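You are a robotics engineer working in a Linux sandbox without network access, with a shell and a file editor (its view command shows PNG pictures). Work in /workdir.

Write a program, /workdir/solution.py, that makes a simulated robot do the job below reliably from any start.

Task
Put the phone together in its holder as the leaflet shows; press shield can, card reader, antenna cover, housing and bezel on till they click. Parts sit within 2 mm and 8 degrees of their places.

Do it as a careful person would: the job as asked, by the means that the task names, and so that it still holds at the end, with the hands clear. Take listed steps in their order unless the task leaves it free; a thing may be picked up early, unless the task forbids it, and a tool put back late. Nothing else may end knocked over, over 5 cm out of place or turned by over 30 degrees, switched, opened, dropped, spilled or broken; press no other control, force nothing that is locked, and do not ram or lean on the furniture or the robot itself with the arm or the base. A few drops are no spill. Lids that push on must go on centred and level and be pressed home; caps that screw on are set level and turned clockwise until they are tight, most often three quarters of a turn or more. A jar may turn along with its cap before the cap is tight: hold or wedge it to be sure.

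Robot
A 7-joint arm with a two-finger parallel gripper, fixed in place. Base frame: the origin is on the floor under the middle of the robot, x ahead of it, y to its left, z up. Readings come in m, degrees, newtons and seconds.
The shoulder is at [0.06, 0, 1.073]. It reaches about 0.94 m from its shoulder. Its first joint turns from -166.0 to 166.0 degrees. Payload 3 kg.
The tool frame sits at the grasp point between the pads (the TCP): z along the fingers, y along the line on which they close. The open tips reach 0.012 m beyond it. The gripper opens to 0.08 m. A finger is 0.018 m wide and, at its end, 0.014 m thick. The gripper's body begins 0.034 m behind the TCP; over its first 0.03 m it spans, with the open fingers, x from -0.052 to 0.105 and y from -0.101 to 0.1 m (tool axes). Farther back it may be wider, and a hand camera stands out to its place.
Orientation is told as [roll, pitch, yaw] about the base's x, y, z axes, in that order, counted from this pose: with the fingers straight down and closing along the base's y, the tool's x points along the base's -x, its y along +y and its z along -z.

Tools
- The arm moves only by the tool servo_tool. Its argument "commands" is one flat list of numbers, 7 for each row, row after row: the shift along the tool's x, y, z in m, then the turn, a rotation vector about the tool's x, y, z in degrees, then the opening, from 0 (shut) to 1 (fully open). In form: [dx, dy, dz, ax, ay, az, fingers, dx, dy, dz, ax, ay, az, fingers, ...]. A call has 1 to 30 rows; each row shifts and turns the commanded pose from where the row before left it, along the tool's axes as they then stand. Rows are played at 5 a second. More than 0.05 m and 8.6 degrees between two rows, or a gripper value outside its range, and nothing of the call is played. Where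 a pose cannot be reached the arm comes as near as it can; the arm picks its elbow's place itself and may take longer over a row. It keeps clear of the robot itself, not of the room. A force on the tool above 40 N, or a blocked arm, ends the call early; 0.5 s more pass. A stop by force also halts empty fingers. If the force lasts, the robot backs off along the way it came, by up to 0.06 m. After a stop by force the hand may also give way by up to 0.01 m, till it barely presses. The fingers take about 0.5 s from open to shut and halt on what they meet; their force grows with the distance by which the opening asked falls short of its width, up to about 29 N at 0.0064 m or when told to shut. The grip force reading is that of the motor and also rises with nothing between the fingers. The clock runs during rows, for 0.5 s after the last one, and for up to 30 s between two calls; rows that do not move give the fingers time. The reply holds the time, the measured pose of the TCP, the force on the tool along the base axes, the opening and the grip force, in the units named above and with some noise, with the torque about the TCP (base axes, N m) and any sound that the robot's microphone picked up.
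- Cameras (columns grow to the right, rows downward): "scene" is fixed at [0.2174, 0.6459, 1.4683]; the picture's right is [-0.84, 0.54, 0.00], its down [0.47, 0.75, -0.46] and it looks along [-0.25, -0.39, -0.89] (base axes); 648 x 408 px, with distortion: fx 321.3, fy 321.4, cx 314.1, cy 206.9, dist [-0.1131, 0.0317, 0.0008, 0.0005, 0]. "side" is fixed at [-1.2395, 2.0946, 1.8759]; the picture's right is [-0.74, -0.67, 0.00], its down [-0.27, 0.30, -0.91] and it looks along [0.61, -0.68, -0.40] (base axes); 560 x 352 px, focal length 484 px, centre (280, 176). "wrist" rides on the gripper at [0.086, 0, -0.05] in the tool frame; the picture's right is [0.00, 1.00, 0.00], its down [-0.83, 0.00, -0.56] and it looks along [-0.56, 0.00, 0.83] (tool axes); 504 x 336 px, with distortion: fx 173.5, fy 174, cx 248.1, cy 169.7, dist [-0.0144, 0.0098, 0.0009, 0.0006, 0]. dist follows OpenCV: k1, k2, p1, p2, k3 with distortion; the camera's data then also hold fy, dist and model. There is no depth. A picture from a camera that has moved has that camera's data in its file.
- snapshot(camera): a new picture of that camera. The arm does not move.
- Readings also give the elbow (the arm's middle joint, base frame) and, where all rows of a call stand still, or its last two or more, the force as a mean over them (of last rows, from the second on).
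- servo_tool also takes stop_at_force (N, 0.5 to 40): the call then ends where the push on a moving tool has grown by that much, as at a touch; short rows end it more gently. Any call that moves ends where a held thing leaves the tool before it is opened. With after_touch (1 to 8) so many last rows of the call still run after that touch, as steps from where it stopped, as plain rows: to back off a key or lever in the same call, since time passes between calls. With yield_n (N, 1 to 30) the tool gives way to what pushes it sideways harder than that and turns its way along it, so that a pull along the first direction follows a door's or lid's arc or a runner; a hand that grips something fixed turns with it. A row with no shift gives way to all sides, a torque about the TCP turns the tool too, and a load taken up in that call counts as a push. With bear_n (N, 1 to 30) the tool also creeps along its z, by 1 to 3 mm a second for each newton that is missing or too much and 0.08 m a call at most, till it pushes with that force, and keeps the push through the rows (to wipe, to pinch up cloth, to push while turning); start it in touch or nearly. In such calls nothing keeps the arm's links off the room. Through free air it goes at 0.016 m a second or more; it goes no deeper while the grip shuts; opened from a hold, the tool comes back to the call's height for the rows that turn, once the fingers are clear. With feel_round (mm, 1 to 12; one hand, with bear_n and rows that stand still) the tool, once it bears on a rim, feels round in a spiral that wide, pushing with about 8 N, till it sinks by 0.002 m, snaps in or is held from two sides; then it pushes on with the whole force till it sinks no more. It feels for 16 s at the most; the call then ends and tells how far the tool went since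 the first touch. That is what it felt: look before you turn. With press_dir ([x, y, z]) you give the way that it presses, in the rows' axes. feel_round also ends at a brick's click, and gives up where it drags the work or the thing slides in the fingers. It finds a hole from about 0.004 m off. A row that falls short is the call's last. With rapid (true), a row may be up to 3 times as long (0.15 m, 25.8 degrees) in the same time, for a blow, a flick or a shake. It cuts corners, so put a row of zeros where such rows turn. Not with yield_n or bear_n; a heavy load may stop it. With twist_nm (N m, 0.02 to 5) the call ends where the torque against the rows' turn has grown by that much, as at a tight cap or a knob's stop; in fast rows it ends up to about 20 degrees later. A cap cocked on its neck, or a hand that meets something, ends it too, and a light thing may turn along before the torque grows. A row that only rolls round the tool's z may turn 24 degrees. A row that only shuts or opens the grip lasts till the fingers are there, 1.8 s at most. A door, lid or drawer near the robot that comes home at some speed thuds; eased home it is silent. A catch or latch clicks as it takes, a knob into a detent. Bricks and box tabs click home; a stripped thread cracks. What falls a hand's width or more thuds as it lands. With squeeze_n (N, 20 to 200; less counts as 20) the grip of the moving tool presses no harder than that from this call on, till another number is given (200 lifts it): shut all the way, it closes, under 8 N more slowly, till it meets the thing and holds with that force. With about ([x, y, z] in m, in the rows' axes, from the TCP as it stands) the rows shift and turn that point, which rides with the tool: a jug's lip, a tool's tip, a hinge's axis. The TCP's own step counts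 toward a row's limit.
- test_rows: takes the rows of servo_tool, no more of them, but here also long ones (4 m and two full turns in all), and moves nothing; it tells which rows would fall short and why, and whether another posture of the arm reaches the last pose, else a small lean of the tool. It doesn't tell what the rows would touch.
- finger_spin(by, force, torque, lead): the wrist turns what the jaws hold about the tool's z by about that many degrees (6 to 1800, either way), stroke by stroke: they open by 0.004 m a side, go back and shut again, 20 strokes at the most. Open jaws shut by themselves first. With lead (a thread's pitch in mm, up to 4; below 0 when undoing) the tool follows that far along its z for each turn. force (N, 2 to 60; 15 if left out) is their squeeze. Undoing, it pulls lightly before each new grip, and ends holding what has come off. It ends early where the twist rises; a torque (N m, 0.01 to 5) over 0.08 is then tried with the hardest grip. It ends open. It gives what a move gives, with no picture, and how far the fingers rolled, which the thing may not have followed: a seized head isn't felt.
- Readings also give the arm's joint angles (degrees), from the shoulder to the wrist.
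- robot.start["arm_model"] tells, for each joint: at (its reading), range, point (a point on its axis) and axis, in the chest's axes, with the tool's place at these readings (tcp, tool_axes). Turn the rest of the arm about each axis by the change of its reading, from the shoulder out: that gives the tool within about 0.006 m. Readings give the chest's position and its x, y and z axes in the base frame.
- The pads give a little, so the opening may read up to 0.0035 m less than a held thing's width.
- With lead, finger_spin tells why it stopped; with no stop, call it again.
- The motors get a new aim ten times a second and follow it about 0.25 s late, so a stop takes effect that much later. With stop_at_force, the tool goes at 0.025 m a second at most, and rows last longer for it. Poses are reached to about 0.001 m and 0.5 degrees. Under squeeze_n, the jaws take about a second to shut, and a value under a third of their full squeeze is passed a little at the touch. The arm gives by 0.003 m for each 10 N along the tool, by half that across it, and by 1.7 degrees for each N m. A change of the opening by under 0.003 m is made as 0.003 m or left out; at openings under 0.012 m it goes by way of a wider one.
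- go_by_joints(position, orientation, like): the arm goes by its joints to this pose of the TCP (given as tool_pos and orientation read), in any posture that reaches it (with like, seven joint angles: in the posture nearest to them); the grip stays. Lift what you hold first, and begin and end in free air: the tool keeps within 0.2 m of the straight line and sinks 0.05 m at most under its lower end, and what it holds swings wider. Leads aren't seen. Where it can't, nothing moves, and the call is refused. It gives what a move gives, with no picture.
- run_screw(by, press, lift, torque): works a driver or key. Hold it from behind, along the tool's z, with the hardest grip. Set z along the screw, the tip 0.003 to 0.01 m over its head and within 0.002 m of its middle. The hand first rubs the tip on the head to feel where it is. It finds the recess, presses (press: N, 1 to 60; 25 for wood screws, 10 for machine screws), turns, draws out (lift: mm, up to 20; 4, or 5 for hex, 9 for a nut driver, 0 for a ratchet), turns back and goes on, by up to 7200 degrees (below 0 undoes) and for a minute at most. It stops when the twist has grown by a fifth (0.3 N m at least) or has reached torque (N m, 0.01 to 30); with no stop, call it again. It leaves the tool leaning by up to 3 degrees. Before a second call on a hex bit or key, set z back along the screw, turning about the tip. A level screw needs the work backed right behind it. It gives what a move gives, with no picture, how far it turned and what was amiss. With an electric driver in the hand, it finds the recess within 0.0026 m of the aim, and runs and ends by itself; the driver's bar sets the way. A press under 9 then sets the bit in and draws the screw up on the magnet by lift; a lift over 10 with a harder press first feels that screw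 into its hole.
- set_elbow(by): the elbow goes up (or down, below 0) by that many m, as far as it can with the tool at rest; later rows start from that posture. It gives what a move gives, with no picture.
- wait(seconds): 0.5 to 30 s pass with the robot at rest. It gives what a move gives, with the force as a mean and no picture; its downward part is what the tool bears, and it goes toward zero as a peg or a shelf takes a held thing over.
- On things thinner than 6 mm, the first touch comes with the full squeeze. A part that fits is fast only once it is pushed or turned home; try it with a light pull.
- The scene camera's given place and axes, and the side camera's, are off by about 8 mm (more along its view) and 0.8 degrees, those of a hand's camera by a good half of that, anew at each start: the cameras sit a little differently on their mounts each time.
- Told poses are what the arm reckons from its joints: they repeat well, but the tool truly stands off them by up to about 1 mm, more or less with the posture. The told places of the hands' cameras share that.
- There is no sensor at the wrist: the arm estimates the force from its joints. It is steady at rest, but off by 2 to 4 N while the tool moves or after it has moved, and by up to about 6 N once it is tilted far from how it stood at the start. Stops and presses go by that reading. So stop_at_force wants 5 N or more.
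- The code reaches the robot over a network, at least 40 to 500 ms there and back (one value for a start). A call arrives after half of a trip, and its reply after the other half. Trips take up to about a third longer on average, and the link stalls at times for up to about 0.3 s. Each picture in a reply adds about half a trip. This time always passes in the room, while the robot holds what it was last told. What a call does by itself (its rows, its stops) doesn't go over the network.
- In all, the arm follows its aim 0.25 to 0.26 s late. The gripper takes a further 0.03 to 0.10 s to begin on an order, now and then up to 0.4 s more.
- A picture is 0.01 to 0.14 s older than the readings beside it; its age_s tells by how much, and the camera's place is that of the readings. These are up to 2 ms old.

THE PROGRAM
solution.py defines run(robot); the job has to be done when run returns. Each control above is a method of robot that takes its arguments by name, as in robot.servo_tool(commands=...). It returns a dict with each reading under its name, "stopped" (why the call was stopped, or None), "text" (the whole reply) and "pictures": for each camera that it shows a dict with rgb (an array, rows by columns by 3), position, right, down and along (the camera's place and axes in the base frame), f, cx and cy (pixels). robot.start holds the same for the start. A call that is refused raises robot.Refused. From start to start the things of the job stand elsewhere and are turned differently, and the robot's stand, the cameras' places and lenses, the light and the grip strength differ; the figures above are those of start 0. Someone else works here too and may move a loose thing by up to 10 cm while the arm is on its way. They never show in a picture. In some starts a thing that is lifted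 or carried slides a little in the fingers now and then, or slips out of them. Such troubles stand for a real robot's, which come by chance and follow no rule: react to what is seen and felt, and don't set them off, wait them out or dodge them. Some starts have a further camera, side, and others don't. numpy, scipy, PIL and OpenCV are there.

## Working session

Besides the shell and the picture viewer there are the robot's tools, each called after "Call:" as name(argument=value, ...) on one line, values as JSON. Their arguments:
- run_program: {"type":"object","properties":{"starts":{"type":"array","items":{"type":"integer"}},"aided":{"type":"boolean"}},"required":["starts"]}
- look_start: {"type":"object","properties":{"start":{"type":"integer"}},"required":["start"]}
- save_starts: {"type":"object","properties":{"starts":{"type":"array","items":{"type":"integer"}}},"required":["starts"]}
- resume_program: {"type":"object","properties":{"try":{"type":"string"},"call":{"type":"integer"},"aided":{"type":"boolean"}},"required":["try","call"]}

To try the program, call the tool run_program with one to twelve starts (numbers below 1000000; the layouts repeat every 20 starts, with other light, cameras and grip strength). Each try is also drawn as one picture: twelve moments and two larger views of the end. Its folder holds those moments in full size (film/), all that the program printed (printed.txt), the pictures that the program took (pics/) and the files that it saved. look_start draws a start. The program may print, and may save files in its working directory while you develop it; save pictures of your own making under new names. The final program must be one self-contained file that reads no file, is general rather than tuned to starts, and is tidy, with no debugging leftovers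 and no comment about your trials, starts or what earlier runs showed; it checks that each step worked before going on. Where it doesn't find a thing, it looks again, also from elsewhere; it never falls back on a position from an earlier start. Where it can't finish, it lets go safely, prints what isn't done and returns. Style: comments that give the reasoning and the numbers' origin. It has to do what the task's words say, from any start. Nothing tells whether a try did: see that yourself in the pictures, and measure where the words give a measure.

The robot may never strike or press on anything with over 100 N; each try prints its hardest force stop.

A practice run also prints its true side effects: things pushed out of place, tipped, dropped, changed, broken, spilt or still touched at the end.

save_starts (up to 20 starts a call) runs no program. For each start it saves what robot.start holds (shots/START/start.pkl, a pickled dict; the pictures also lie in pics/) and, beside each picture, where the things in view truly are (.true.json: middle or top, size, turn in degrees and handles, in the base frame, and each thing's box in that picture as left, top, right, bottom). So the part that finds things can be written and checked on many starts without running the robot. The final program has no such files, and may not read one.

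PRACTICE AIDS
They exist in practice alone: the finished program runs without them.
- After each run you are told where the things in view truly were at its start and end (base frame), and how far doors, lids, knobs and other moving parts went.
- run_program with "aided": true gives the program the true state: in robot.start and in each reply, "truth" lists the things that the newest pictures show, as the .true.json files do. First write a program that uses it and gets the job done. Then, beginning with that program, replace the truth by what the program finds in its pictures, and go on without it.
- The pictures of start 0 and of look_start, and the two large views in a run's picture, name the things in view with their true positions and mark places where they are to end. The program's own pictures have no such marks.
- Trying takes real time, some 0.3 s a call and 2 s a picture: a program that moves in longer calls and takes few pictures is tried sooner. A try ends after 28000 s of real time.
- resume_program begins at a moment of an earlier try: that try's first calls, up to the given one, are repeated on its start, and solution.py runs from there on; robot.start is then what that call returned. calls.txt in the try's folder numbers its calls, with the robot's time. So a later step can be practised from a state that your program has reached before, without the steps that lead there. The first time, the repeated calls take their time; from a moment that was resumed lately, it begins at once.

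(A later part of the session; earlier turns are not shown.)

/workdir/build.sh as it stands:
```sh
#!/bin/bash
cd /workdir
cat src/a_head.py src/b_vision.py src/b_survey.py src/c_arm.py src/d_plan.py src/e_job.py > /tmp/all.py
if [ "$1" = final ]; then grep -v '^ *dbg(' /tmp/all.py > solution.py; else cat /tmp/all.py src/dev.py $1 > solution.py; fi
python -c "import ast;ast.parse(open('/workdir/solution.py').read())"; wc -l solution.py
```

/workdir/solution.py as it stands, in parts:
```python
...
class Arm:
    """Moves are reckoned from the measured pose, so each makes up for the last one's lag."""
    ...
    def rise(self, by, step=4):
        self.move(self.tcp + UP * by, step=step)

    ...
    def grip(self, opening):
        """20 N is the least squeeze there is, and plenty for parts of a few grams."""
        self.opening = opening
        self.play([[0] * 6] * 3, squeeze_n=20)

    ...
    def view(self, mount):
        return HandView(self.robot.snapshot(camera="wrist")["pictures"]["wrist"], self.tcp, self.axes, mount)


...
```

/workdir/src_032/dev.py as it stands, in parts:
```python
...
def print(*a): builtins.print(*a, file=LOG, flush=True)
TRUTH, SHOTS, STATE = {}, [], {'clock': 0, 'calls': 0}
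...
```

Call:
run_program(starts=[300,301,302,303,304,305,306,307,308,309,313,319])

```text
start 300: the program ran to its end; ended at 1329 s after 627 calls; force stops 0; side effects: none; picture: runs/033_start300/film.png
truly, at the start (base frame, m): main camera middle [0.486, 0.492, 0.751], turned 83.0 degrees; small camera middle [0.343, 0.636, 0.751], turned 165.0 degrees; earpiece middle [0.364, 0.313, 0.75], turned -15.0 degrees; loudspeaker middle [0.414, 0.414, 0.75], turned 158.0 degrees; charging port middle [0.419, 0.547, 0.749], turned 136.0 degrees; haptic motor middle [0.426, 0.482, 0.75], turned -36.0 degrees; main board middle [0.13, 0.536, 0.75], turned 68.0 degrees; pouch battery middle [0.293, 0.619, 0.751], turned -45.0 degrees; shield can middle [0.523, 0.449, 0.749], turned -114.0 degrees; card reader middle [0.297, 0.376, 0.749], turned -121.0 degrees; antenna cover middle [0.199, 0.48, 0.749], turned -57.0 degrees; back housing middle [0.191, 0.636, 0.754], turned -45.0 degrees; camera bezel middle [0.399, 0.356, 0.75], turned 84.0 degrees; phone frame middle [0.322, 0.506, 0.774], turned -45.0 degrees; work tray middle [0.322, 0.506, 0.756], turned -45.0 degrees
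truly, at the end (base frame, m): pouch battery middle [0.316, 0.499, 0.778], turned -45.0 degrees; back housing middle [0.322, 0.506, 0.779], turned -45.0 degrees; camera bezel middle [0.353, 0.549, 0.787], turned -45.0 degrees; phone frame middle [0.322, 0.506, 0.774], turned -45.0 degrees; work tray middle [0.322, 0.506, 0.756], turned -45.0 degrees; phone leaflet middle [0.456, 0.746, 0.873], turned -38.0 degrees
charging port: the fingers are empty
shield can: stopped in row 16: the held thing left the tool; the commanded pose is now the measured one

start 301: the program ran to its end; ended at 1019 s after 522 calls; force stops 1, the hardest at 40 N; side effects: none; picture: runs/033_start301/film.png
truly, at the start (base frame, m): main camera middle [0.429, 0.52, 0.751], turned -125.0 degrees; small camera middle [0.361, 0.528, 0.751], turned 106.0 degrees; earpiece middle [0.402, 0.484, 0.75], turned 92.0 degrees; loudspeaker middle [0.203, 0.482, 0.75], turned -54.0 degrees; charging port middle [0.398, 0.593, 0.749], turned 81.0 degrees; haptic motor middle [0.346, 0.564, 0.75], turned 30.0 degrees; main board middle [0.151, 0.525, 0.75], turned 140.0 degrees; pouch battery middle [0.23, 0.694, 0.751], turned -9.0 degrees; shield can middle [0.291, 0.395, 0.749], turned -16.0 degrees; card reader middle [0.302, 0.483, 0.749], turned 48.0 degrees; antenna cover middle [0.129, 0.597, 0.749], turned -45.0 degrees; back housing middle [0.12, 0.707, 0.754], turned -45.0 degrees; camera bezel middle [0.364, 0.435, 0.75], turned -91.0 degrees
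truly, at the end (base frame, m): main board middle [0.273, 0.599, 0.777], turned -45.0 degrees; pouch battery middle [0.245, 0.57, 0.778], turned -45.0 degrees; antenna cover middle [0.217, 0.543, 0.782], turned -45.0 degrees; back housing middle [0.251, 0.577, 0.779], turned -45.0 degrees; camera bezel middle [0.282, 0.62, 0.787], turned -45.0 degrees; phone frame middle [0.251, 0.577, 0.774], turned -45.0 degrees; work tray middle [0.251, 0.576, 0.756], turned -45.0 degrees; phone leaflet middle [0.539, 0.719, 0.873], turned -34.0 degrees

start 302: the program ran to its end; ended at 1009 s after 544 calls; force stops 1, the hardest at 40 N; side effects: none; picture: runs/033_start302/film.png
truly, at the start (base frame, m): main camera middle [0.64, 0.084, 0.751], turned 59.0 degrees; small camera middle [0.646, 0.223, 0.751], turned 108.0 degrees; earpiece middle [0.427, 0.033, 0.75], turned -98.0 degrees; loudspeaker middle [0.435, 0.075, 0.75], turned -139.0 degrees; charging port middle [0.596, 0.113, 0.749], turned 25.0 degrees; haptic motor middle [0.418, 0.122, 0.75], turned -177.0 degrees; main board middle [0.61, 0.357, 0.75], turned -20.0 degrees; pouch battery middle [0.592, 0.263, 0.751], turned 8.0 degrees; shield can middle [0.638, 0.18, 0.749], turned -179.0 degrees; card reader middle [0.553, 0.091, 0.749], turned -172.0 degrees; antenna cover middle [0.519, 0.292, 0.749], turned -153.0 degrees; back housing middle [0.501, 0.363, 0.754], turned 94.0 degrees; camera bezel middle [0.653, 0.036, 0.75], turned -169.0 degrees; phone frame middle [0.535, 0.18, 0.774], turned -90.0 degrees; work tray middle [0.535, 0.18, 0.756], turned -90.0 degrees; phone leaflet middle [0.811, 0.12, 0.873], turned -91.0 degrees
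truly, at the end (base frame, m): pouch battery middle [0.527, 0.181, 0.778], turned -90.0 degrees; back housing middle [0.535, 0.18, 0.779], turned -90.0 degrees; camera bezel middle [0.588, 0.189, 0.787], turned -90.0 degrees; phone frame middle [0.535, 0.18, 0.774], turned -90.0 degrees; work tray middle [0.535, 0.18, 0.756], turned -90.0 degrees; phone leaflet middle [0.811, 0.12, 0.873], turned -91.0 degrees

start 303: the program ran to its end; ended at 1183 s after 609 calls; force stops 2, the hardest at 40 N; side effects: none; picture: runs/033_start303/film.png
truly, at the start (base frame, m): main camera middle [0.646, -0.065, 0.751], turned 127.0 degrees; small camera middle [0.571, -0.016, 0.751], turned -141.0 degrees; earpiece middle [0.654, 0.083, 0.75], turned -90.0 degrees; loudspeaker middle [0.432, 0.019, 0.75], turned -58.0 degrees; charging port middle [0.542, -0.113, 0.749], turned 88.0 degrees; haptic motor middle [0.64, 0.197, 0.75], turned 14.0 degrees; main board middle [0.509, 0.157, 0.75], turned -54.0 degrees; pouch battery middle [0.595, 0.181, 0.751], turned -90.0 degrees; shield can middle [0.519, 0.013, 0.749], turned 70.0 degrees; card reader middle [0.434, -0.111, 0.749], turned 43.0 degrees; antenna cover middle [0.463, 0.181, 0.749], turned -90.0 degrees; back housing middle [0.535, 0.265, 0.754], turned -90.0 degrees; camera bezel middle [0.447, -0.036, 0.75], turned 77.0 degrees; phone frame middle [0.535, 0.08, 0.774], turned -90.0 degrees; work tray middle [0.535, 0.08, 0.756], turned -90.0 degrees
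truly, at the end (base frame, m): pouch battery middle [0.526, 0.08, 0.778], turned -90.0 degrees; back housing middle [0.535, 0.08, 0.779], turned -90.0 degrees; camera bezel middle [0.588, 0.089, 0.787], turned -90.0 degrees; phone frame middle [0.535, 0.08, 0.774], turned -90.0 degrees; work tray middle [0.535, 0.08, 0.756], turned -90.0 degrees; phone leaflet middle [0.818, -0.045, 0.873], turned -80.0 degrees
loudspeaker: the fingers are empty

start 304: the program ran to its end; ended at 932 s after 528 calls; force stops 0; side effects: none; picture: runs/033_start304/film.png
truly, at the start (base frame, m): main camera middle [0.421, 0.401, 0.751], turned -43.0 degrees; small camera middle [0.496, 0.629, 0.751], turned 108.0 degrees; earpiece middle [0.6, 0.464, 0.75], turned -51.0 degrees; loudspeaker middle [0.561, 0.567, 0.75], turned -141.0 degrees; charging port middle [0.549, 0.507, 0.749], turned -135.0 degrees; haptic motor middle [0.57, 0.448, 0.75], turned -78.0 degrees; main board middle [0.316, 0.521, 0.75], turned 34.0 degrees; pouch battery middle [0.427, 0.591, 0.751], turned 134.0 degrees; shield can middle [0.499, 0.433, 0.749], turned -72.0 degrees; card reader middle [0.532, 0.332, 0.749], turned -60.0 degrees; antenna cover middle [0.26, 0.555, 0.749], turned -150.0 degrees; back housing middle [0.332, 0.636, 0.754], turned -45.0 degrees; camera bezel middle [0.589, 0.535, 0.75], turned -103.0 degrees; phone frame middle [0.463, 0.506, 0.774], turned -45.0 degrees; work tray middle [0.463, 0.506, 0.756], turned -45.0 degrees
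truly, at the end (base frame, m): pouch battery middle [0.457, 0.5, 0.778], turned -45.0 degrees; back housing middle [0.463, 0.506, 0.779], turned -45.0 degrees; camera bezel middle [0.494, 0.55, 0.787], turned -45.0 degrees; phone frame middle [0.463, 0.506, 0.774], turned -45.0 degrees; work tray middle [0.463, 0.506, 0.756], turned -45.0 degrees; phone leaflet middle [0.692, 0.722, 0.873], turned -47.0 degrees

start 305: the program ran to its end; ended at 1012 s after 566 calls; force stops 1, the hardest at 40 N; side effects: none; picture: runs/033_start305/film.png
truly, at the start (base frame, m): main camera middle [0.453, 0.528, 0.751], turned -128.0 degrees; small camera middle [0.507, 0.469, 0.751], turned 39.0 degrees; earpiece middle [0.556, 0.567, 0.75], turned 27.0 degrees; loudspeaker middle [0.501, 0.536, 0.75], turned 90.0 degrees; charging port middle [0.388, 0.48, 0.749], turned -151.0 degrees; haptic motor middle [0.425, 0.487, 0.75], turned 28.0 degrees; main board middle [0.288, 0.664, 0.75], turned -144.0 degrees; pouch battery middle [0.328, 0.725, 0.751], turned -45.0 degrees; shield can middle [0.359, 0.511, 0.749], turned -121.0 degrees; antenna cover middle [0.158, 0.654, 0.749], turned -156.0 degrees; back housing middle [0.226, 0.742, 0.754], turned -45.0 degrees; camera bezel middle [0.435, 0.441, 0.75], turned 59.0 degrees
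truly, at the end (base frame, m): pouch battery middle [0.351, 0.606, 0.778], turned -45.0 degrees; back housing middle [0.357, 0.612, 0.779], turned -45.0 degrees; camera bezel middle [0.388, 0.656, 0.787], turned -45.0 degrees; phone frame middle [0.357, 0.612, 0.774], turned -45.0 degrees; work tray middle [0.357, 0.612, 0.756], turned -45.0 degrees; phone leaflet middle [0.465, 0.876, 0.873], turned -50.0 degrees

start 306: the program ran to its end; ended at 998 s after 539 calls; force stops 2, the hardest at 40 N; side effects: none; picture: runs/033_start306/film.png
truly, at the start (base frame, m): main camera middle [0.309, 0.815, 0.751], turned 119.0 degrees; small camera middle [0.278, 0.838, 0.751], turned 142.0 degrees; earpiece middle [0.449, 0.554, 0.75], turned -129.0 degrees; loudspeaker middle [0.41, 0.506, 0.75], turned -68.0 degrees; charging port middle [0.349, 0.548, 0.749], turned -127.0 degrees; haptic motor middle [0.491, 0.535, 0.75], turned 62.0 degrees; main board middle [0.249, 0.686, 0.75], turned 21.0 degrees; pouch battery middle [0.293, 0.761, 0.751], turned -45.0 degrees; shield can middle [0.289, 0.529, 0.749], turned -45.0 degrees; card reader middle [0.376, 0.453, 0.749], turned -64.0 degrees; antenna cover middle [0.206, 0.636, 0.749], turned -92.0 degrees; back housing middle [0.128, 0.713, 0.754], turned -14.0 degrees; camera bezel middle [0.521, 0.613, 0.75], turned 130.0 degrees; phone frame middle [0.322, 0.647, 0.774], turned -45.0 degrees; work tray middle [0.322, 0.647, 0.756], turned -45.0 degrees
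truly, at the end (base frame, m): pouch battery middle [0.316, 0.641, 0.778], turned -45.0 degrees; back housing middle [0.322, 0.648, 0.779], turned -45.0 degrees; camera bezel middle [0.353, 0.691, 0.787], turned -45.0 degrees; phone frame middle [0.322, 0.648, 0.774], turned -45.0 degrees; work tray middle [0.322, 0.647, 0.756], turned -45.0 degrees; phone leaflet middle [0.541, 0.843, 0.873], turned -36.0 degrees

start 307: the program ran to its end; ended at 1124 s after 485 calls; force stops 0; side effects: none; picture: runs/033_start307/film.png
truly, at the start (base frame, m): main camera middle [0.481, 0.464, 0.751], turned -8.0 degrees; small camera middle [0.361, 0.511, 0.751], turned -116.0 degrees; earpiece middle [0.281, 0.594, 0.75], turned 47.0 degrees; loudspeaker middle [0.594, 0.587, 0.75], turned -125.0 degrees; charging port middle [0.632, 0.566, 0.749], turned -13.0 degrees; haptic motor middle [0.527, 0.628, 0.75], turned -155.0 degrees; main board middle [0.346, 0.672, 0.75], turned -45.0 degrees; pouch battery middle [0.387, 0.713, 0.751], turned 149.0 degrees; shield can middle [0.457, 0.54, 0.749], turned -114.0 degrees; card reader middle [0.559, 0.547, 0.749], turned -23.0 degrees; antenna cover middle [0.322, 0.558, 0.749], turned 151.0 degrees; back housing middle [0.297, 0.742, 0.754], turned -45.0 degrees; camera bezel middle [0.568, 0.466, 0.75], turned 57.0 degrees
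truly, at the end (base frame, m): main camera middle [0.498, 0.536, 0.762], turned 48.0 degrees; small camera middle [0.539, 0.624, 0.752], turned 130.0 degrees; earpiece middle [0.476, 0.639, 0.768], turned 135.0 degrees; loudspeaker middle [0.594, 0.587, 0.75], turned -125.0 degrees; haptic motor middle [0.525, 0.627, 0.75], turned -166.0 degrees; main board middle [0.346, 0.672, 0.75], turned -45.0 degrees; pouch battery middle [0.388, 0.713, 0.751], turned 149.0 degrees; shield can middle [0.458, 0.539, 0.749], turned -113.0 degrees; card reader middle [0.559, 0.547, 0.749], turned -23.0 degrees; antenna cover middle [0.322, 0.558, 0.749], turned 151.0 degrees; back housing middle [0.297, 0.742, 0.754], turned -45.0 degrees; camera bezel middle [0.568, 0.466, 0.75], turned 58.0 degrees; phone frame middle [0.491, 0.535, 0.758], turned -32.0 degrees; work tray middle [0.428, 0.612, 0.756], turned -45.0 degrees; phone leaflet middle [0.664, 0.782, 0.873], turned -33.0 degrees
earpiece: stopped in row 4: the held thing left the tool; the commanded pose is now the measured one
earpiece: a finger met something beside it
earpiece: a finger met something beside it
earpiece: a finger met something beside it
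earpiece: a finger met something beside it
earpiece: the fingers are empty
earpiece: a finger met something beside it
Stopped: the earpiece would not go in. Not fitted: earpiece, charging port, loudspeaker, haptic motor, antenna cover, main board, shield can, card reader, pouch battery, back housing, camera bezel

start 308: the program ran to its end; ended at 890 s after 461 calls; force stops 1, the hardest at 40 N; side effects: none; picture: runs/033_start308/film.png
truly, at the start (base frame, m): main camera middle [0.587, 0.426, 0.751], turned 122.0 degrees; small camera middle [0.485, 0.389, 0.751], turned -84.0 degrees; earpiece middle [0.554, 0.431, 0.75], turned 50.0 degrees; loudspeaker middle [0.435, 0.37, 0.75], turned 28.0 degrees; charging port middle [0.407, 0.409, 0.749], turned -137.0 degrees; haptic motor middle [0.631, 0.494, 0.75], turned 176.0 degrees; main board middle [0.381, 0.566, 0.75], turned -45.0 degrees; pouch battery middle [0.434, 0.619, 0.751], turned -45.0 degrees; shield can middle [0.552, 0.297, 0.749], turned -66.0 degrees; card reader middle [0.535, 0.399, 0.749], turned -33.0 degrees; antenna cover middle [0.349, 0.462, 0.749], turned 175.0 degrees; back housing middle [0.332, 0.636, 0.754], turned -45.0 degrees; camera bezel middle [0.576, 0.368, 0.75], turned -160.0 degrees
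truly, at the end (base frame, m): pouch battery middle [0.457, 0.5, 0.778], turned -45.0 degrees; back housing middle [0.463, 0.506, 0.779], turned -45.0 degrees; camera bezel middle [0.494, 0.55, 0.787], turned -45.0 degrees; phone frame middle [0.463, 0.506, 0.774], turned -45.0 degrees; work tray middle [0.463, 0.506, 0.756], turned -45.0 degrees; phone leaflet middle [0.658, 0.727, 0.873], turned -34.0 degrees

start 309: the program ran to its end; ended at 1498 s after 706 calls; force stops 1, the hardest at 40 N; side effects: none; picture: runs/033_start309/film.png
truly, at the start (base frame, m): main camera middle [0.395, 0.665, 0.751], turned 86.0 degrees; small camera middle [0.46, 0.569, 0.751], turned 61.0 degrees; earpiece middle [0.368, 0.703, 0.749], turned -165.0 degrees; loudspeaker middle [0.388, 0.433, 0.75], turned -135.0 degrees; charging port middle [0.447, 0.505, 0.749], turned -34.0 degrees; haptic motor middle [0.354, 0.597, 0.75], turned 74.0 degrees; main board middle [0.199, 0.544, 0.75], turned -72.0 degrees; pouch battery middle [0.234, 0.779, 0.751], turned -119.0 degrees; shield can middle [0.41, 0.624, 0.749], turned -168.0 degrees; card reader middle [0.289, 0.729, 0.749], turned 153.0 degrees; antenna cover middle [0.151, 0.593, 0.749], turned -12.0 degrees; back housing middle [0.127, 0.706, 0.754], turned -47.0 degrees; camera bezel middle [0.33, 0.403, 0.75], turned 12.0 degrees
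truly, at the end (base frame, m): pouch battery middle [0.28, 0.606, 0.778], turned -45.0 degrees; back housing middle [0.286, 0.612, 0.779], turned -45.0 degrees; camera bezel middle [0.317, 0.656, 0.787], turned -45.0 degrees; phone frame middle [0.286, 0.612, 0.774], turned -45.0 degrees; work tray middle [0.286, 0.612, 0.756], turned -45.0 degrees; phone leaflet middle [0.502, 0.759, 0.873], turned -48.0 degrees
haptic motor: the fingers are empty

start 313: the program ran to its end; ended at 1497 s after 691 calls; force stops 0; side effects: none; picture: runs/033_start313/film.png
truly, at the start (base frame, m): main camera middle [0.637, 0.347, 0.751], turned 147.0 degrees; small camera middle [0.59, 0.601, 0.751], turned -58.0 degrees; earpiece middle [0.592, 0.315, 0.75], turned -83.0 degrees; loudspeaker middle [0.699, 0.431, 0.75], turned -61.0 degrees; charging port middle [0.59, 0.395, 0.749], turned -69.0 degrees; haptic motor middle [0.717, 0.362, 0.75], turned 40.0 degrees; main board middle [0.508, 0.525, 0.75], turned 96.0 degrees; pouch battery middle [0.54, 0.584, 0.751], turned -45.0 degrees; shield can middle [0.529, 0.365, 0.749], turned 171.0 degrees; card reader middle [0.623, 0.265, 0.749], turned -148.0 degrees; antenna cover middle [0.447, 0.491, 0.749], turned -45.0 degrees; back housing middle [0.438, 0.601, 0.754], turned -45.0 degrees; camera bezel middle [0.661, 0.291, 0.75], turned -45.0 degrees
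truly, at the end (base frame, m): pouch battery middle [0.567, 0.459, 0.778], turned -44.0 degrees; back housing middle [0.574, 0.465, 0.779], turned -45.0 degrees; camera bezel middle [0.604, 0.509, 0.787], turned -45.0 degrees; phone frame middle [0.574, 0.465, 0.774], turned -45.0 degrees; work tray middle [0.573, 0.465, 0.756], turned -45.0 degrees; phone leaflet middle [0.764, 0.723, 0.873], turned -43.0 degrees
main board: stopped in row 15: the held thing left the tool; the commanded pose is now the measured one

start 319: the program ran to its end; ended at 1034 s after 524 calls; force stops 2, the hardest at 40 N; side effects: none; picture: runs/033_start319/film.png
truly, at the start (base frame, m): main camera middle [0.245, 0.643, 0.751], turned -33.0 degrees; small camera middle [0.457, 0.444, 0.751], turned -168.0 degrees; earpiece middle [0.354, 0.242, 0.75], turned 13.0 degrees; loudspeaker middle [0.433, 0.373, 0.75], turned -73.0 degrees; charging port middle [0.332, 0.271, 0.749], turned -117.0 degrees; haptic motor middle [0.388, 0.418, 0.75], turned 93.0 degrees; main board middle [0.247, 0.469, 0.75], turned 166.0 degrees; pouch battery middle [0.301, 0.559, 0.751], turned -24.0 degrees; shield can middle [0.425, 0.48, 0.749], turned 71.0 degrees; card reader middle [0.468, 0.339, 0.749], turned -137.0 degrees; antenna cover middle [0.188, 0.41, 0.749], turned 2.0 degrees; back housing middle [0.191, 0.566, 0.754], turned -45.0 degrees; camera bezel middle [0.488, 0.397, 0.75], turned -164.0 degrees; phone frame middle [0.322, 0.435, 0.774], turned -45.0 degrees; work tray middle [0.322, 0.435, 0.756], turned -45.0 degrees; phone leaflet middle [0.531, 0.625, 0.873], turned -48.0 degrees
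truly, at the end (base frame, m): pouch battery middle [0.316, 0.429, 0.778], turned -45.0 degrees; back housing middle [0.322, 0.435, 0.779], turned -45.0 degrees; camera bezel middle [0.353, 0.479, 0.787], turned -45.0 degrees; phone frame middle [0.322, 0.435, 0.774], turned -45.0 degrees; work tray middle [0.322, 0.435, 0.756], turned -45.0 degrees; phone leaflet middle [0.531, 0.625, 0.873], turned -48.0 degrees
```

View /workdir/runs/033_start307/film.png

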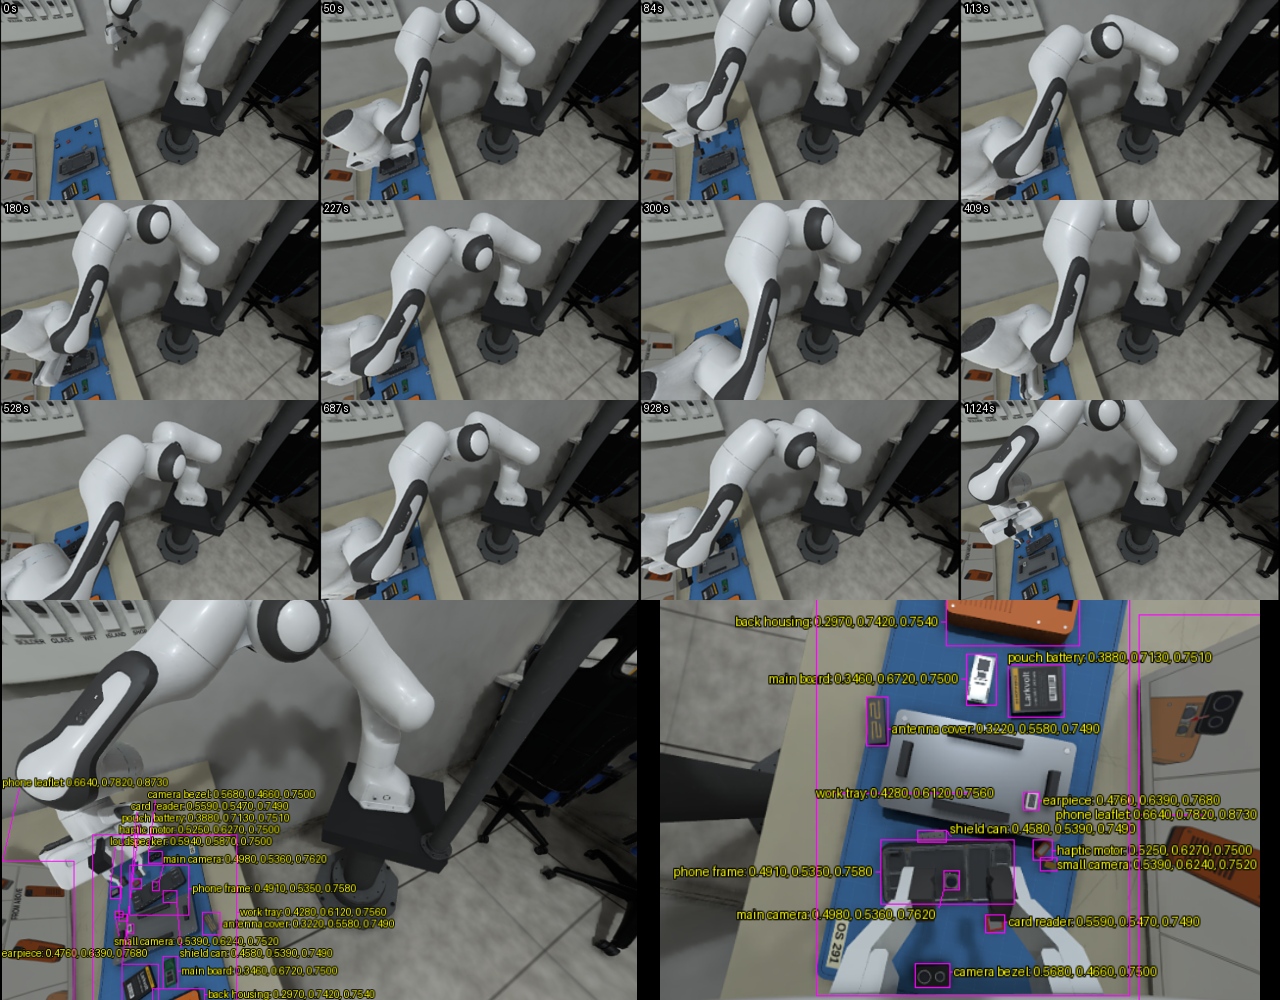

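```bash
cd /workdir; cat runs/033_start307/printed.txt; ls runs/033_start307/pics | wc -l; ls runs/033_start307/pics | head -8; ls runs/033_start307/film; cat runs/033_start307/pics/$(ls runs/033_start307/pics | grep json | sed -n 30p) | head -c 900; grep -n snapshot runs/033_start307/calls.txt | awk '{printf "%s:%s ", NR, $2}' 
```

```text
earpiece: stopped in row 4: the held thing left the tool; the commanded pose is now the measured one
earpiece: a finger met something beside it
earpiece: a finger met something beside it
earpiece: a finger met something beside it
earpiece: a finger met something beside it
earpiece: the fingers are empty
earpiece: a finger met something beside it
Stopped: the earpiece would not go in. Not fitted: earpiece, charging port, loudspeaker, haptic motor, antenna cover, main board, shield can, card reader, pouch battery, back housing, camera bezel
300
000_scene.json
000_scene.png
000_side.json
000_side.png
000_wrist.json
000_wrist.png
004_wrist.json
004_wrist.png
00_0s.png
01_50s.png
02_84s.png
03_113s.png
04_180s.png
05_227s.png
06_300s.png
07_409s.png
08_528s.png
09_687s.png
10_928s.png
11_1124s.png
{"position": [0.3617, 0.5122, 0.8592], "right": [0.9001, -0.4356, 0.0008], "down": [-0.3613, -0.7454, 0.5602], "along": [-0.2435, -0.5046, -0.8283], "f": 173.5, "cx": 248.1, "cy": 169.7, "fy": 174.0, "dist": [-0.0144, 0.0098, 0.0009, 0.0006, 0], "model": "radial", "age_s": 0.119}1:8.6 2:10.3 3:39.1 4:40.9 5:44.8 6:46.4 7:50.2 8:51.8 9:55.7 10:57.4 11:78.3 12:84.6 13:89.0 14:90.9 15:93.0 16:94.9 17:96.8 18:98.8 19:101.2 20:103.1 21:106.8 22:112.9 23:116.7 24:118.7 25:120.8 26:122.8 27:155.4 28:193.9 29:205.0 30:238.9 31:250.3 32:286.1 33:289.5 34:295.7 35:300.1 36:302.0 37:304.1 38:305.9 39:307.8 40:309.8 41:312.0 42:313.9 43:317.8 44:324.1 45:327.8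 46:329.8 47:332.1 48:334.1 49:366.0 50:396.2 51:402.5 52:406.9 53:408.8 54:410.9 55:412.8 56:414.6 57:416.9 58:419.1 59:421.1 60:424.7 61:431.0 62:434.7 63:437.9 64:440.1 65:442.1 66:474.0 67:503.8 68:510.1 69:514.4 70:516.3 71:518.4 72:520.2 73:522.0 74:523.9 75:526.1 76:528.2 77:532.0 78:538.3 79:542.3 80:544.3 81:546.4 82:548.2 83:580.0 84:612.8 85:619.1 86:621.7 87:652.7 88:659.1 89:663.1 90:665.1 91:667.3 92:669.2 93:671.0 94:673.1 95:675.3 96:677.3 97:681.0 98:687.2 99:690.8 100:693.8 101:695.9 102:697.7 103:729.7 104:758.8 105:764.8 106:769.1 107:771.0 108:773.1 109:775.2 110:777.1 111:779.1 112:781.2 113:783.0 114:787.0 115:793.3 116:796.9 117:800.1 118:802.5 119:804.3 120:836.2 121:868.6 122:874.6 123:880.9 124:926.4 125:936.6 126:942.9 127:945.1 128:969.6 129:975.9 130:980.4 131:982.4 132:984.5 133:986.4 134:988.2 135:990.2 136:992.3 137:994.2 138:998.1 139:1004.4 140:1008.0 141:1009.9 142:1012.8 143:1014.6 144:1049.2 145:1054.5 146:1081.1 147:1086.7 
```

```bash
cd /workdir && cat sheet.py; cat > raw.py <<'EOF'
import sys,glob,cv2,numpy as np
from sheet import sheet
d=glob.glob(f'runs/{sys.argv[1]}*')[0]
fs=sorted(glob.glob(d+'/pics/*_wrist.png'),key=lambda f:int(f.split('/')[-1].split('_')[0]))
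ims=[cv2.imread(fs[int(i)]) for i in sys.argv[2:]]
for im,i in zip(ims,sys.argv[2:]): cv2.putText(im,i,(5,20),0,0.7,(0,255,255),2)
while len(ims)%3: ims.append(ims[0]*0)
cv2.imwrite('v/a.png',np.vstack([np.hstack(ims[k:k+3]) for k in range(0,len(ims),3)]))
EOF
python raw.py 033_start307 33 49 50 66 67 83 84 86 103; sed -n 100,330p runs/033_start307/calls.txt | awk '{printf "%s:%s%s ", $1, $2, ($4=="snapshot"?"P":"")}'
```

```text
import cv2, numpy as np, sys
def sheet(files, cols, out, scale=1.0, labels=None):
    ims=[cv2.imread(f) if isinstance(f,str) else f for f in files]
    ims=[cv2.resize(i,None,fx=scale,fy=scale,interpolation=cv2.INTER_CUBIC if scale>1 else cv2.INTER_AREA) for i in ims]
    h=max(i.shape[0] for i in ims); w=max(i.shape[1] for i in ims)
    rows=(len(ims)+cols-1)//cols
    S=np.zeros((rows*h,cols*w,3),np.uint8)
    for k,i in enumerate(ims):
        i=i.copy()
        cv2.putText(i,str(labels[k] if labels else k),(3,14),0,0.5,(0,255,255),1)
        S[k//cols*h:k//cols*h+i.shape[0],k%cols*w:k%cols*w+i.shape[1]]=i
    cv2.imwrite(out,S)
100:233.0 101:234.2 102:235.7 103:237.1 104:238.6 105:238.9P 106:240.6 107:241.7 108:245.1 109:246.5 110:250.1 111:250.3P 112:252.7 113:254.0 114:255.5 115:260.5 116:261.8 117:263.0 118:264.1 119:265.9 120:268.0 121:271.7 122:272.9 123:274.2 124:278.5 125:280.1 126:281.2 127:282.8 128:284.3 129:285.8 130:286.1P 131:287.6 132:289.3 133:289.5P 134:295.5 135:295.7P 136:299.9 137:300.1P 138:301.8 139:302.0P 140:303.8 141:304.1P 142:305.7 143:305.9P 144:307.6 145:307.8P 146:309.6 147:309.8P 148:311.8 149:312.0P 150:313.6 151:313.9P 152:317.5 153:317.8P 154:323.9 155:324.1P 156:327.5 157:327.8P 158:329.6 159:329.8P 160:331.9 161:332.1P 162:333.9 163:334.1P 164:365.8 165:366.0P 166:368.3 167:369.4 168:372.7 169:374.8 170:376.8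 171:377.9 172:379.1 173:380.6 174:383.2 175:384.6 176:386.6 177:393.3 178:395.9 179:396.2P 180:402.2 181:402.5P 182:406.7 183:406.9P 184:408.5 185:408.8P 186:410.6 187:410.9P 188:412.6 189:412.8P 190:414.4 191:414.6P 192:416.6 193:416.9P 194:418.9 195:419.1P 196:420.9 197:421.1P 198:424.5 199:424.7P 200:430.8 201:431.0P 202:434.4 203:434.7P 204:435.9 205:437.6 206:437.9P 207:439.9 208:440.1P 209:441.9 210:442.1P 211:473.8 212:474.0P 213:476.1 214:477.2 215:480.4 216:482.4 217:484.4 218:485.6 219:486.8 220:488.3 221:491.1 222:492.7 223:494.4 224:501.1 225:503.6 226:503.8P 227:509.9 228:510.1P 229:514.2 230:514.4P 231:516.1 232:516.3P 233:518.1 234:518.4P 235:520.0 236:520.2P 237:521.8 238:522.0P 239:523.7 240:523.9P 241:525.9 242:526.1P 243:527.8 244:528.2P 245:531.8 246:532.0P 247:538.1 248:538.3P 249:542.0 250:542.3P 251:544.0 252:544.3P 253:546.2 254:546.4P 255:548.0 256:548.2P 257:579.8 258:580.0P 259:582.1 260:583.3 261:588.6 262:591.0 263:592.1 264:593.2 265:597.9 266:600.0 267:601.4 268:603.3 269:610.0 270:612.5 271:612.8P 272:618.8 273:619.1P 274:621.5 275:621.7P 276:623.7 277:624.8 278:629.9 279:632.0 280:635.3 281:636.5 282:638.0 283:640.2 284:641.5 285:643.2 286:650.0 287:652.5 288:652.7P 289:658.8 290:659.1P 291:662.9 292:663.1P 293:664.9 294:665.1P 295:667.1 296:667.3P 297:669.0 298:669.2P 299:670.8 300:671.0P 301:672.8 302:673.1P 303:675.0 304:675.3P 305:677.1 306:677.3P 307:680.7 308:681.0P 309:687.0 310:687.2P 311:690.6 312:690.8P 313:692.0 314:693.6 315:693.8P 316:695.6 317:695.9P 318:697.5 319:697.7P 320:729.5 321:729.7P 322:731.7 323:732.8 324:737.6 325:739.7 326:740.8 327:741.9 328:743.5 329:746.0 330:747.3 
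```

View /workdir/v/a.png

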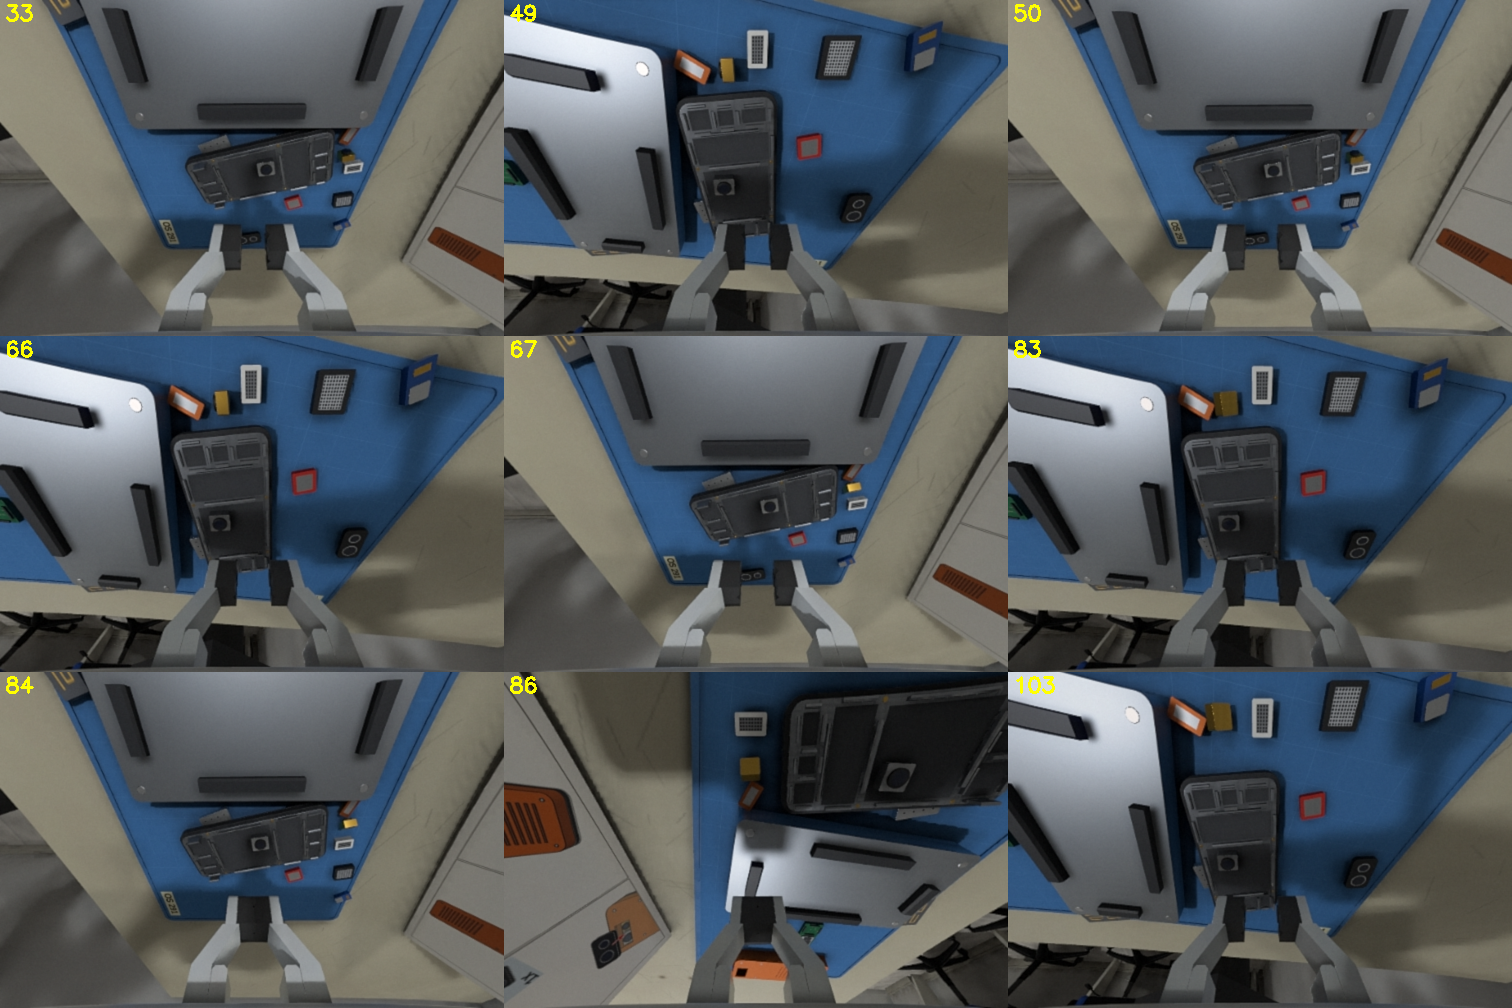

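```bash
cd /workdir && python raw.py 033_start307 30 31 32; cat mkexp.py; cat x6.py | head -40
```

```text
"""mkexp.py RUN body.py : builds solution.py that restores the calibration of RUN and runs body(J)"""
import sys,pickle,glob,subprocess
d=glob.glob(f'runs/{sys.argv[1]}*')[0]; S,fr,leaf=pickle.load(open(d+'/shots.pkl','rb'))[:3]
st=pickle.load(open('shots/%d/start.pkl'%(int(d.split('start')[1])%20),'rb'))
open('/tmp/exp.py','w').write(open(sys.argv[2]).read()+f'''
P={{p.name.split()[-1] if p.name.split()[-1]!='camera' else p.name.split()[0]:p for p in PARTS}}
def tr(J,*names):
    out=[]
    for n in names:
        p=P[n]; out.append(n+' '+terr(p.name,J.bench.seat(p),p.period))
    return ' | '.join(out)
def _run(robot):
    robot.start=dict(robot.start,arm_model={{'point':{st['arm_model']['point']}}})
    J=Job(robot); STATE['job']=J; J.mount=np.array({S[-1]['mount'].tolist()}); J.bench=Bench(J.arm,np.array({fr.tolist()})); J.bench.leaflet=np.array({leaf.tolist()})
    J.arm.opening=0 if robot.start['finger_force']>10 else J.arm.width
    body(J)
''')
subprocess.run(['./build.sh','/tmp/exp.py'])

# ---- development only: practises turning parts over
STATE['cap']=1700
def assemble(J):
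    global END
    B,A=J.bench,J.arm; J.survey(); rng=np.random.default_rng(int(abs(B.frame.sum())*1e4))
    w=np.array([3,2,1,1,1,1,1.5,1.5,1,1,.5,.6,.5])
    for k in rng.choice(13,9,replace=False,p=w/w.sum()):
        p=PARTS[k]; J.start_afresh(); flips=0
        for go in range(10):
            END=int(rng.choice([120,135]))
            try:
                J.let_go()
                if p.name not in B.loose: break
                J.look(B.loose[p.name][1],A.heading); t=TRUTH[p.name]; q=tp(p.name); was=t['tilt']
                if flips>=5 or flips>=2 and was<8: break
                if q[2]<B.mat[2]-2.5: break
                q[2]=B.mat[2]
                if was<8:
                    pose,STATE['like'][p.name]=J.close_up(p,q,A.heading).judge(p,q); look=p.looks[1]
                    if tuple(p.size)!=tuple(look.size): pose=pose+(0,0,0,90)
                    look=replace(look,tip=max(0,p.patches[0].z-4.5))
                else:
                    J.sought=True
                    if not J.inspect(p,p.looks[1],q): print('NOT SEEN',p.name,was); break
                    look,pose=B.loose[p.name]
                B.loose[p.name]=look,pose
                plan=B.best_grip(look,pose,J.failed)
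                if plan is None: break
                J.pick(*plan)
                if B.rank(*plan) is None or look.seat: J.put_aside(); continue
                flips+=1; res='ok'
                try: J.turn_over(); J.put_aside(); J.look(B.loose[p.name][1],A.heading); off=local(tp(p.name)[:3],B.loose[p.name][1])[:2]
                except Trouble as e:
                    res='LOST'; off=e; J.let_go(); J.look(J.spill if J.spill is not None else A.tcp,A.heading); B.loose[p.name]=look,tp(p.name)*(1,1,0,1)+(0,0,B.mat[2],0)
                print('FLIP %s %s end %d %d->%d %s'%(p.name,'side' if look.size[1]<=look.height else 'flat',END,was,TRUTH[p.name]['tilt'],res),off)
            except Trouble as e: print('trouble',e)
Job.assemble=assemble
```

View /workdir/v/a.png

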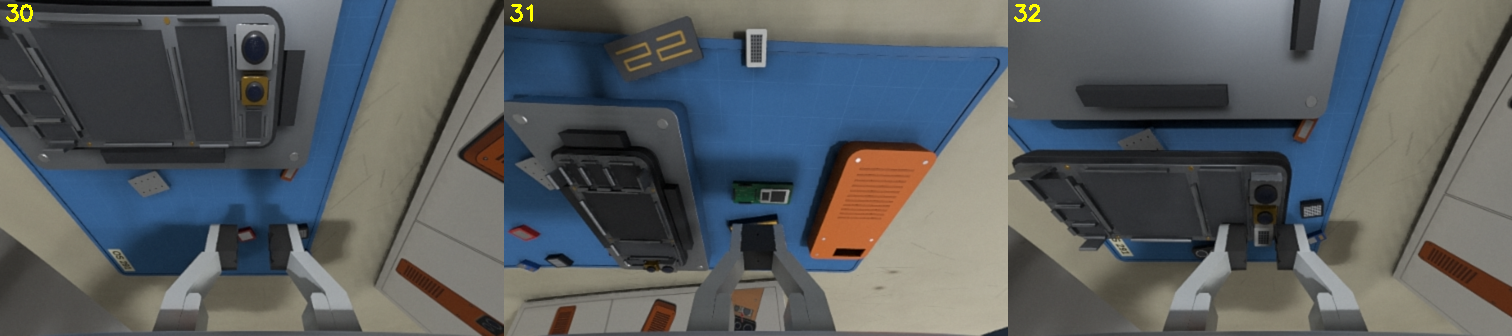

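```bash
cd /workdir && cp solution.py final_033.py && cat > x7.py <<'EOF'

# ---- development only
def _run(robot):
    import pickle
    st=robot.start
    robot.start=dict(st,arm_model={'point':[[0,0,0],[0.06,0,0]]})
    A=Arm(robot); A.opening=0
    def show(tag):
        r=robot.last; print(tag,np.round(A.tcp,2),'w %.2f'%A.width,'F',r['wrist_force'],'ff',r['finger_force'],r['stopped'],[ (n,TRUTH[n]['foot_top_z'],TRUTH[n]['tilt']) for n in ('phone frame','earpiece') if n in TRUTH])
    print(st['text'])
    show('start')
    A.rise(1.5); show('rise')
    A.grip(min(80,A.width+4.5)); show('open'); print(robot.last['text'])
    A.view(np.zeros(6))
    for k in range(8):
        try: A.rise(1.5)
        except Trouble as e: print(e)
        A.view(np.zeros(6)); show('up')
EOF
./build.sh x7.py
```

```text
1601 solution.py
```

Call:
resume_program(try="033_start307", call=124, aided=true)

```text
start 307: the program ran to its end; ended at 294 s after 19 calls; force stops 0; side effects: none; picture: runs/034_start307/film.png
truly, at the start (base frame, m): main camera middle [0.481, 0.464, 0.751], turned -8.0 degrees; small camera middle [0.361, 0.511, 0.751], turned -116.0 degrees; earpiece middle [0.281, 0.594, 0.75], turned 47.0 degrees; loudspeaker middle [0.594, 0.587, 0.75], turned -125.0 degrees; charging port middle [0.632, 0.566, 0.749], turned -13.0 degrees; haptic motor middle [0.527, 0.628, 0.75], turned -155.0 degrees; main board middle [0.346, 0.672, 0.75], turned -45.0 degrees; pouch battery middle [0.387, 0.713, 0.751], turned 149.0 degrees; shield can middle [0.457, 0.54, 0.749], turned -114.0 degrees; card reader middle [0.559, 0.547, 0.749], turned -23.0 degrees; antenna cover middle [0.322, 0.558, 0.749], turned 151.0 degrees; back housing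 middle [0.297, 0.742, 0.754], turned -45.0 degrees; camera bezel middle [0.568, 0.466, 0.75], turned 57.0 degrees
truly, at the end (base frame, m): main camera middle [0.453, 0.661, 0.778], turned -46.0 degrees; small camera middle [0.464, 0.65, 0.778], turned -45.0 degrees; earpiece middle [0.476, 0.638, 0.777], turned -45.0 degrees; main board middle [0.346, 0.672, 0.75], turned -45.0 degrees; pouch battery middle [0.387, 0.713, 0.751], turned 149.0 degrees; shield can middle [0.458, 0.54, 0.749], turned -114.0 degrees; card reader middle [0.559, 0.547, 0.749], turned -23.0 degrees; antenna cover middle [0.322, 0.558, 0.749], turned 151.0 degrees; back housing middle [0.297, 0.742, 0.754], turned -45.0 degrees; camera bezel middle [0.568, 0.466, 0.75], turned 58.0 degrees; phone frame middle [0.428, 0.612, 0.774], turned -45.0 degrees; work tray middle [0.428, 0.612, 0.756], turned -45.0 degrees; phone leaflet middle [0.664, 0.782, 0.873], turned -33.0 degrees
END 8 s real 293.2 s sim 20 calls
```

```bash
cd /workdir && cat runs/034_start307/log.txt | cut -c1-260; cp final_033.py solution.py
```

```text
clock: 278.5
tool_pos: [0.4759, 0.6378, 0.7887]
orientation: [-0.1, 0.1, -44.8]
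wrist_force: [0.0, 1.5, 3.4]
moment: [-0.22, -0.01, 0.03]
grip_width: 0.009
finger_force: 17.7
joint angles: [57.7, 60.5, -1.2, 65.9, 1.5, 53.7, 101.0]
elbow: [0.2299, 0.2661, 1.1573]
joints allow a turn about the tool's z of: [20.0, -330.0]
chest position: [0.0002, 0.0001, 1.0729]
chest axes: [[1.0, 0.0, 0.0], [0.0, 1.0, 0.0], [0.0, 0.0, 1.0]]
stopped in row 18: the force on the tool changed by as much as was asked; the commanded pose now lies on the row's line, as far along as the tool got
start [475.9 637.8 788.7] w 9.00 F [0.0, 1.5, 3.4] ff 17.7 stopped in row 18: the force on the tool changed by as much as was asked; the commanded pose now lies on the row's line, as far along as the tool got [('phone frame', [0.765, 0.782], 0), ('earpiece', [
rise [475.8 637.7 789.7] w 9.00 F [-0.6, 1.0, 3.2] ff 17.9 None [('phone frame', [0.765, 0.782], 0), ('earpiece', [0.776, 0.782], 0)]
open [475.8 637.7 789.7] w 13.00 F [-0.5, 1.0, 3.3] ff 0.0 None [('phone frame', [0.765, 0.782], 0), ('earpiece', [0.774, 0.78], 0)]
clock: 281.2
tool_pos: [0.4758, 0.6377, 0.7897]
orientation: [-0.1, 0.1, -44.8]
wrist_force: [-0.5, 1.0, 3.3]
mean force: [-0.5, 0.95, 3.26]
moment: [-0.16, -0.03, 0.0]
grip_width: 0.013
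finger_force: 0.0
joint angles: [57.7, 60.3, -1.2, 66.0, 1.5, 53.7, 101.0]
elbow: [0.23, 0.2661, 1.1578]
joints allow a turn about the tool's z of: [20.0, -330.0]
chest position: [0.0002, 0.0001, 1.0729]
chest axes: [[1.0, 0.0, 0.0], [0.0, 1.0, 0.0], [0.0, 0.0, 1.0]]
up [476.1 637.7 791.6] w 13.00 F [-0.6, 0.3, 2.2] ff 0.1 None [('phone frame', [0.765, 0.782], 0), ('earpiece', [0.774, 0.78], 0)]
up [476.1 637.9 792.6] w 13.00 F [-0.8, -0.1, 2.0] ff 0.0 None [('phone frame', [0.765, 0.782], 0), ('earpiece', [0.774, 0.78], 0)]
up [476.  637.7 794.9] w 13.00 F [-0.3, 1.6, 2.2] ff 0.0 None [('phone frame', [0.765, 0.782], 0), ('earpiece', [0.774, 0.78], 0)]
up [476.  637.7 795.9] w 13.00 F [-0.3, 1.6, 2.4] ff 0.2 None [('phone frame', [0.765, 0.782], 0), ('earpiece', [0.774, 0.78], 0)]
up [476.  637.4 797. ] w 13.00 F [-0.3, 2.0, 2.5] ff 0.1 None [('phone frame', [0.765, 0.782], 0), ('earpiece', [0.774, 0.78], 0)]
up [476.  637.5 799.6] w 13.00 F [0.0, 2.5, 2.6] ff 0.1 None [('phone frame', [0.765, 0.782], 0), ('earpiece', [0.774, 0.78], 0)]
up [475.4 638.2 800.2] w 13.00 F [0.7, 1.4, 2.3] ff 0.0 None [('phone frame', [0.765, 0.782], 0), ('earpiece', [0.774, 0.78], 0)]
up [475.5 638.4 801.6] w 13.00 F [0.2, 0.4, 2.3] ff 0.1 None [('phone frame', [0.765, 0.782], 0), ('earpiece', [0.774, 0.78], 0)]
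```

```bash
cd /workdir && cat > x7.py <<'EOF'

# ---- development only
def _run(robot):
    st=robot.start
    robot.start=dict(st,arm_model={'point':[[0,0,0],[0.06,0,0]]})
    A=Arm(robot); A.opening=A.width
    print(st['text']); print([(n,TRUTH[n]['centre'],TRUTH[n]['foot_top_z'],TRUTH[n]['tilt']) for n in ('phone frame','earpiece') if n in TRUTH])
    A.view(np.zeros(6)); print([(n,TRUTH[n]['centre'],TRUTH[n]['foot_top_z'],TRUTH[n]['tilt']) for n in ('phone frame','earpiece') if n in TRUTH])
EOF
./build.sh x7.py
```

```text
1591 solution.py
```

Call:
resume_program(try="033_start307", call=126, aided=true)

```text
start 307: the program ran to its end; ended at 282 s after 1 calls; force stops 0; side effects: ph frame is still touched; ph earpiece is still touched; picture: runs/035_start307/film.png
truly, at the start (base frame, m): main camera middle [0.481, 0.464, 0.751], turned -8.0 degrees; small camera middle [0.361, 0.511, 0.751], turned -116.0 degrees; earpiece middle [0.281, 0.594, 0.75], turned 47.0 degrees; loudspeaker middle [0.594, 0.587, 0.75], turned -125.0 degrees; charging port middle [0.632, 0.566, 0.749], turned -13.0 degrees; haptic motor middle [0.527, 0.628, 0.75], turned -155.0 degrees; main board middle [0.346, 0.672, 0.75], turned -45.0 degrees; pouch battery middle [0.387, 0.713, 0.751], turned 149.0 degrees; shield can middle [0.457, 0.54, 0.749], turned -114.0 degrees; card reader middle [0.559, 0.547, 0.749], turned -23.0 degrees; antenna cover middle [0.322, 0.558, 0.749], turned 151.0 degrees; back housing middle [0.297, 0.742, 0.754], turned -45.0 degrees; camera bezel middle [0.568, 0.466, 0.75], turned 57.0 degrees
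truly, at the end (base frame, m): main camera middle [0.453, 0.661, 0.778], turned -46.0 degrees; small camera middle [0.464, 0.65, 0.778], turned -45.0 degrees; earpiece middle [0.475, 0.638, 0.778], turned -45.0 degrees; charging port middle [0.632, 0.566, 0.749], turned -13.0 degrees; main board middle [0.346, 0.672, 0.75], turned -45.0 degrees; pouch battery middle [0.387, 0.713, 0.751], turned 149.0 degrees; shield can middle [0.458, 0.54, 0.749], turned -114.0 degrees; card reader middle [0.559, 0.547, 0.749], turned -23.0 degrees; antenna cover middle [0.322, 0.558, 0.749], turned 151.0 degrees; back housing middle [0.297, 0.742, 0.754], turned -45.0 degrees; camera bezel middle [0.568, 0.466, 0.75], turned 58.0 degrees; phone frame middle [0.428, 0.612, 0.774], turned -45.0 degrees; work tray middle [0.428, 0.612, 0.756], turned -45.0 degrees; phone leaflet middle [0.664, 0.782, 0.873], turned -33.0 degrees
END 1 s real 281.2 s sim 2 calls
```

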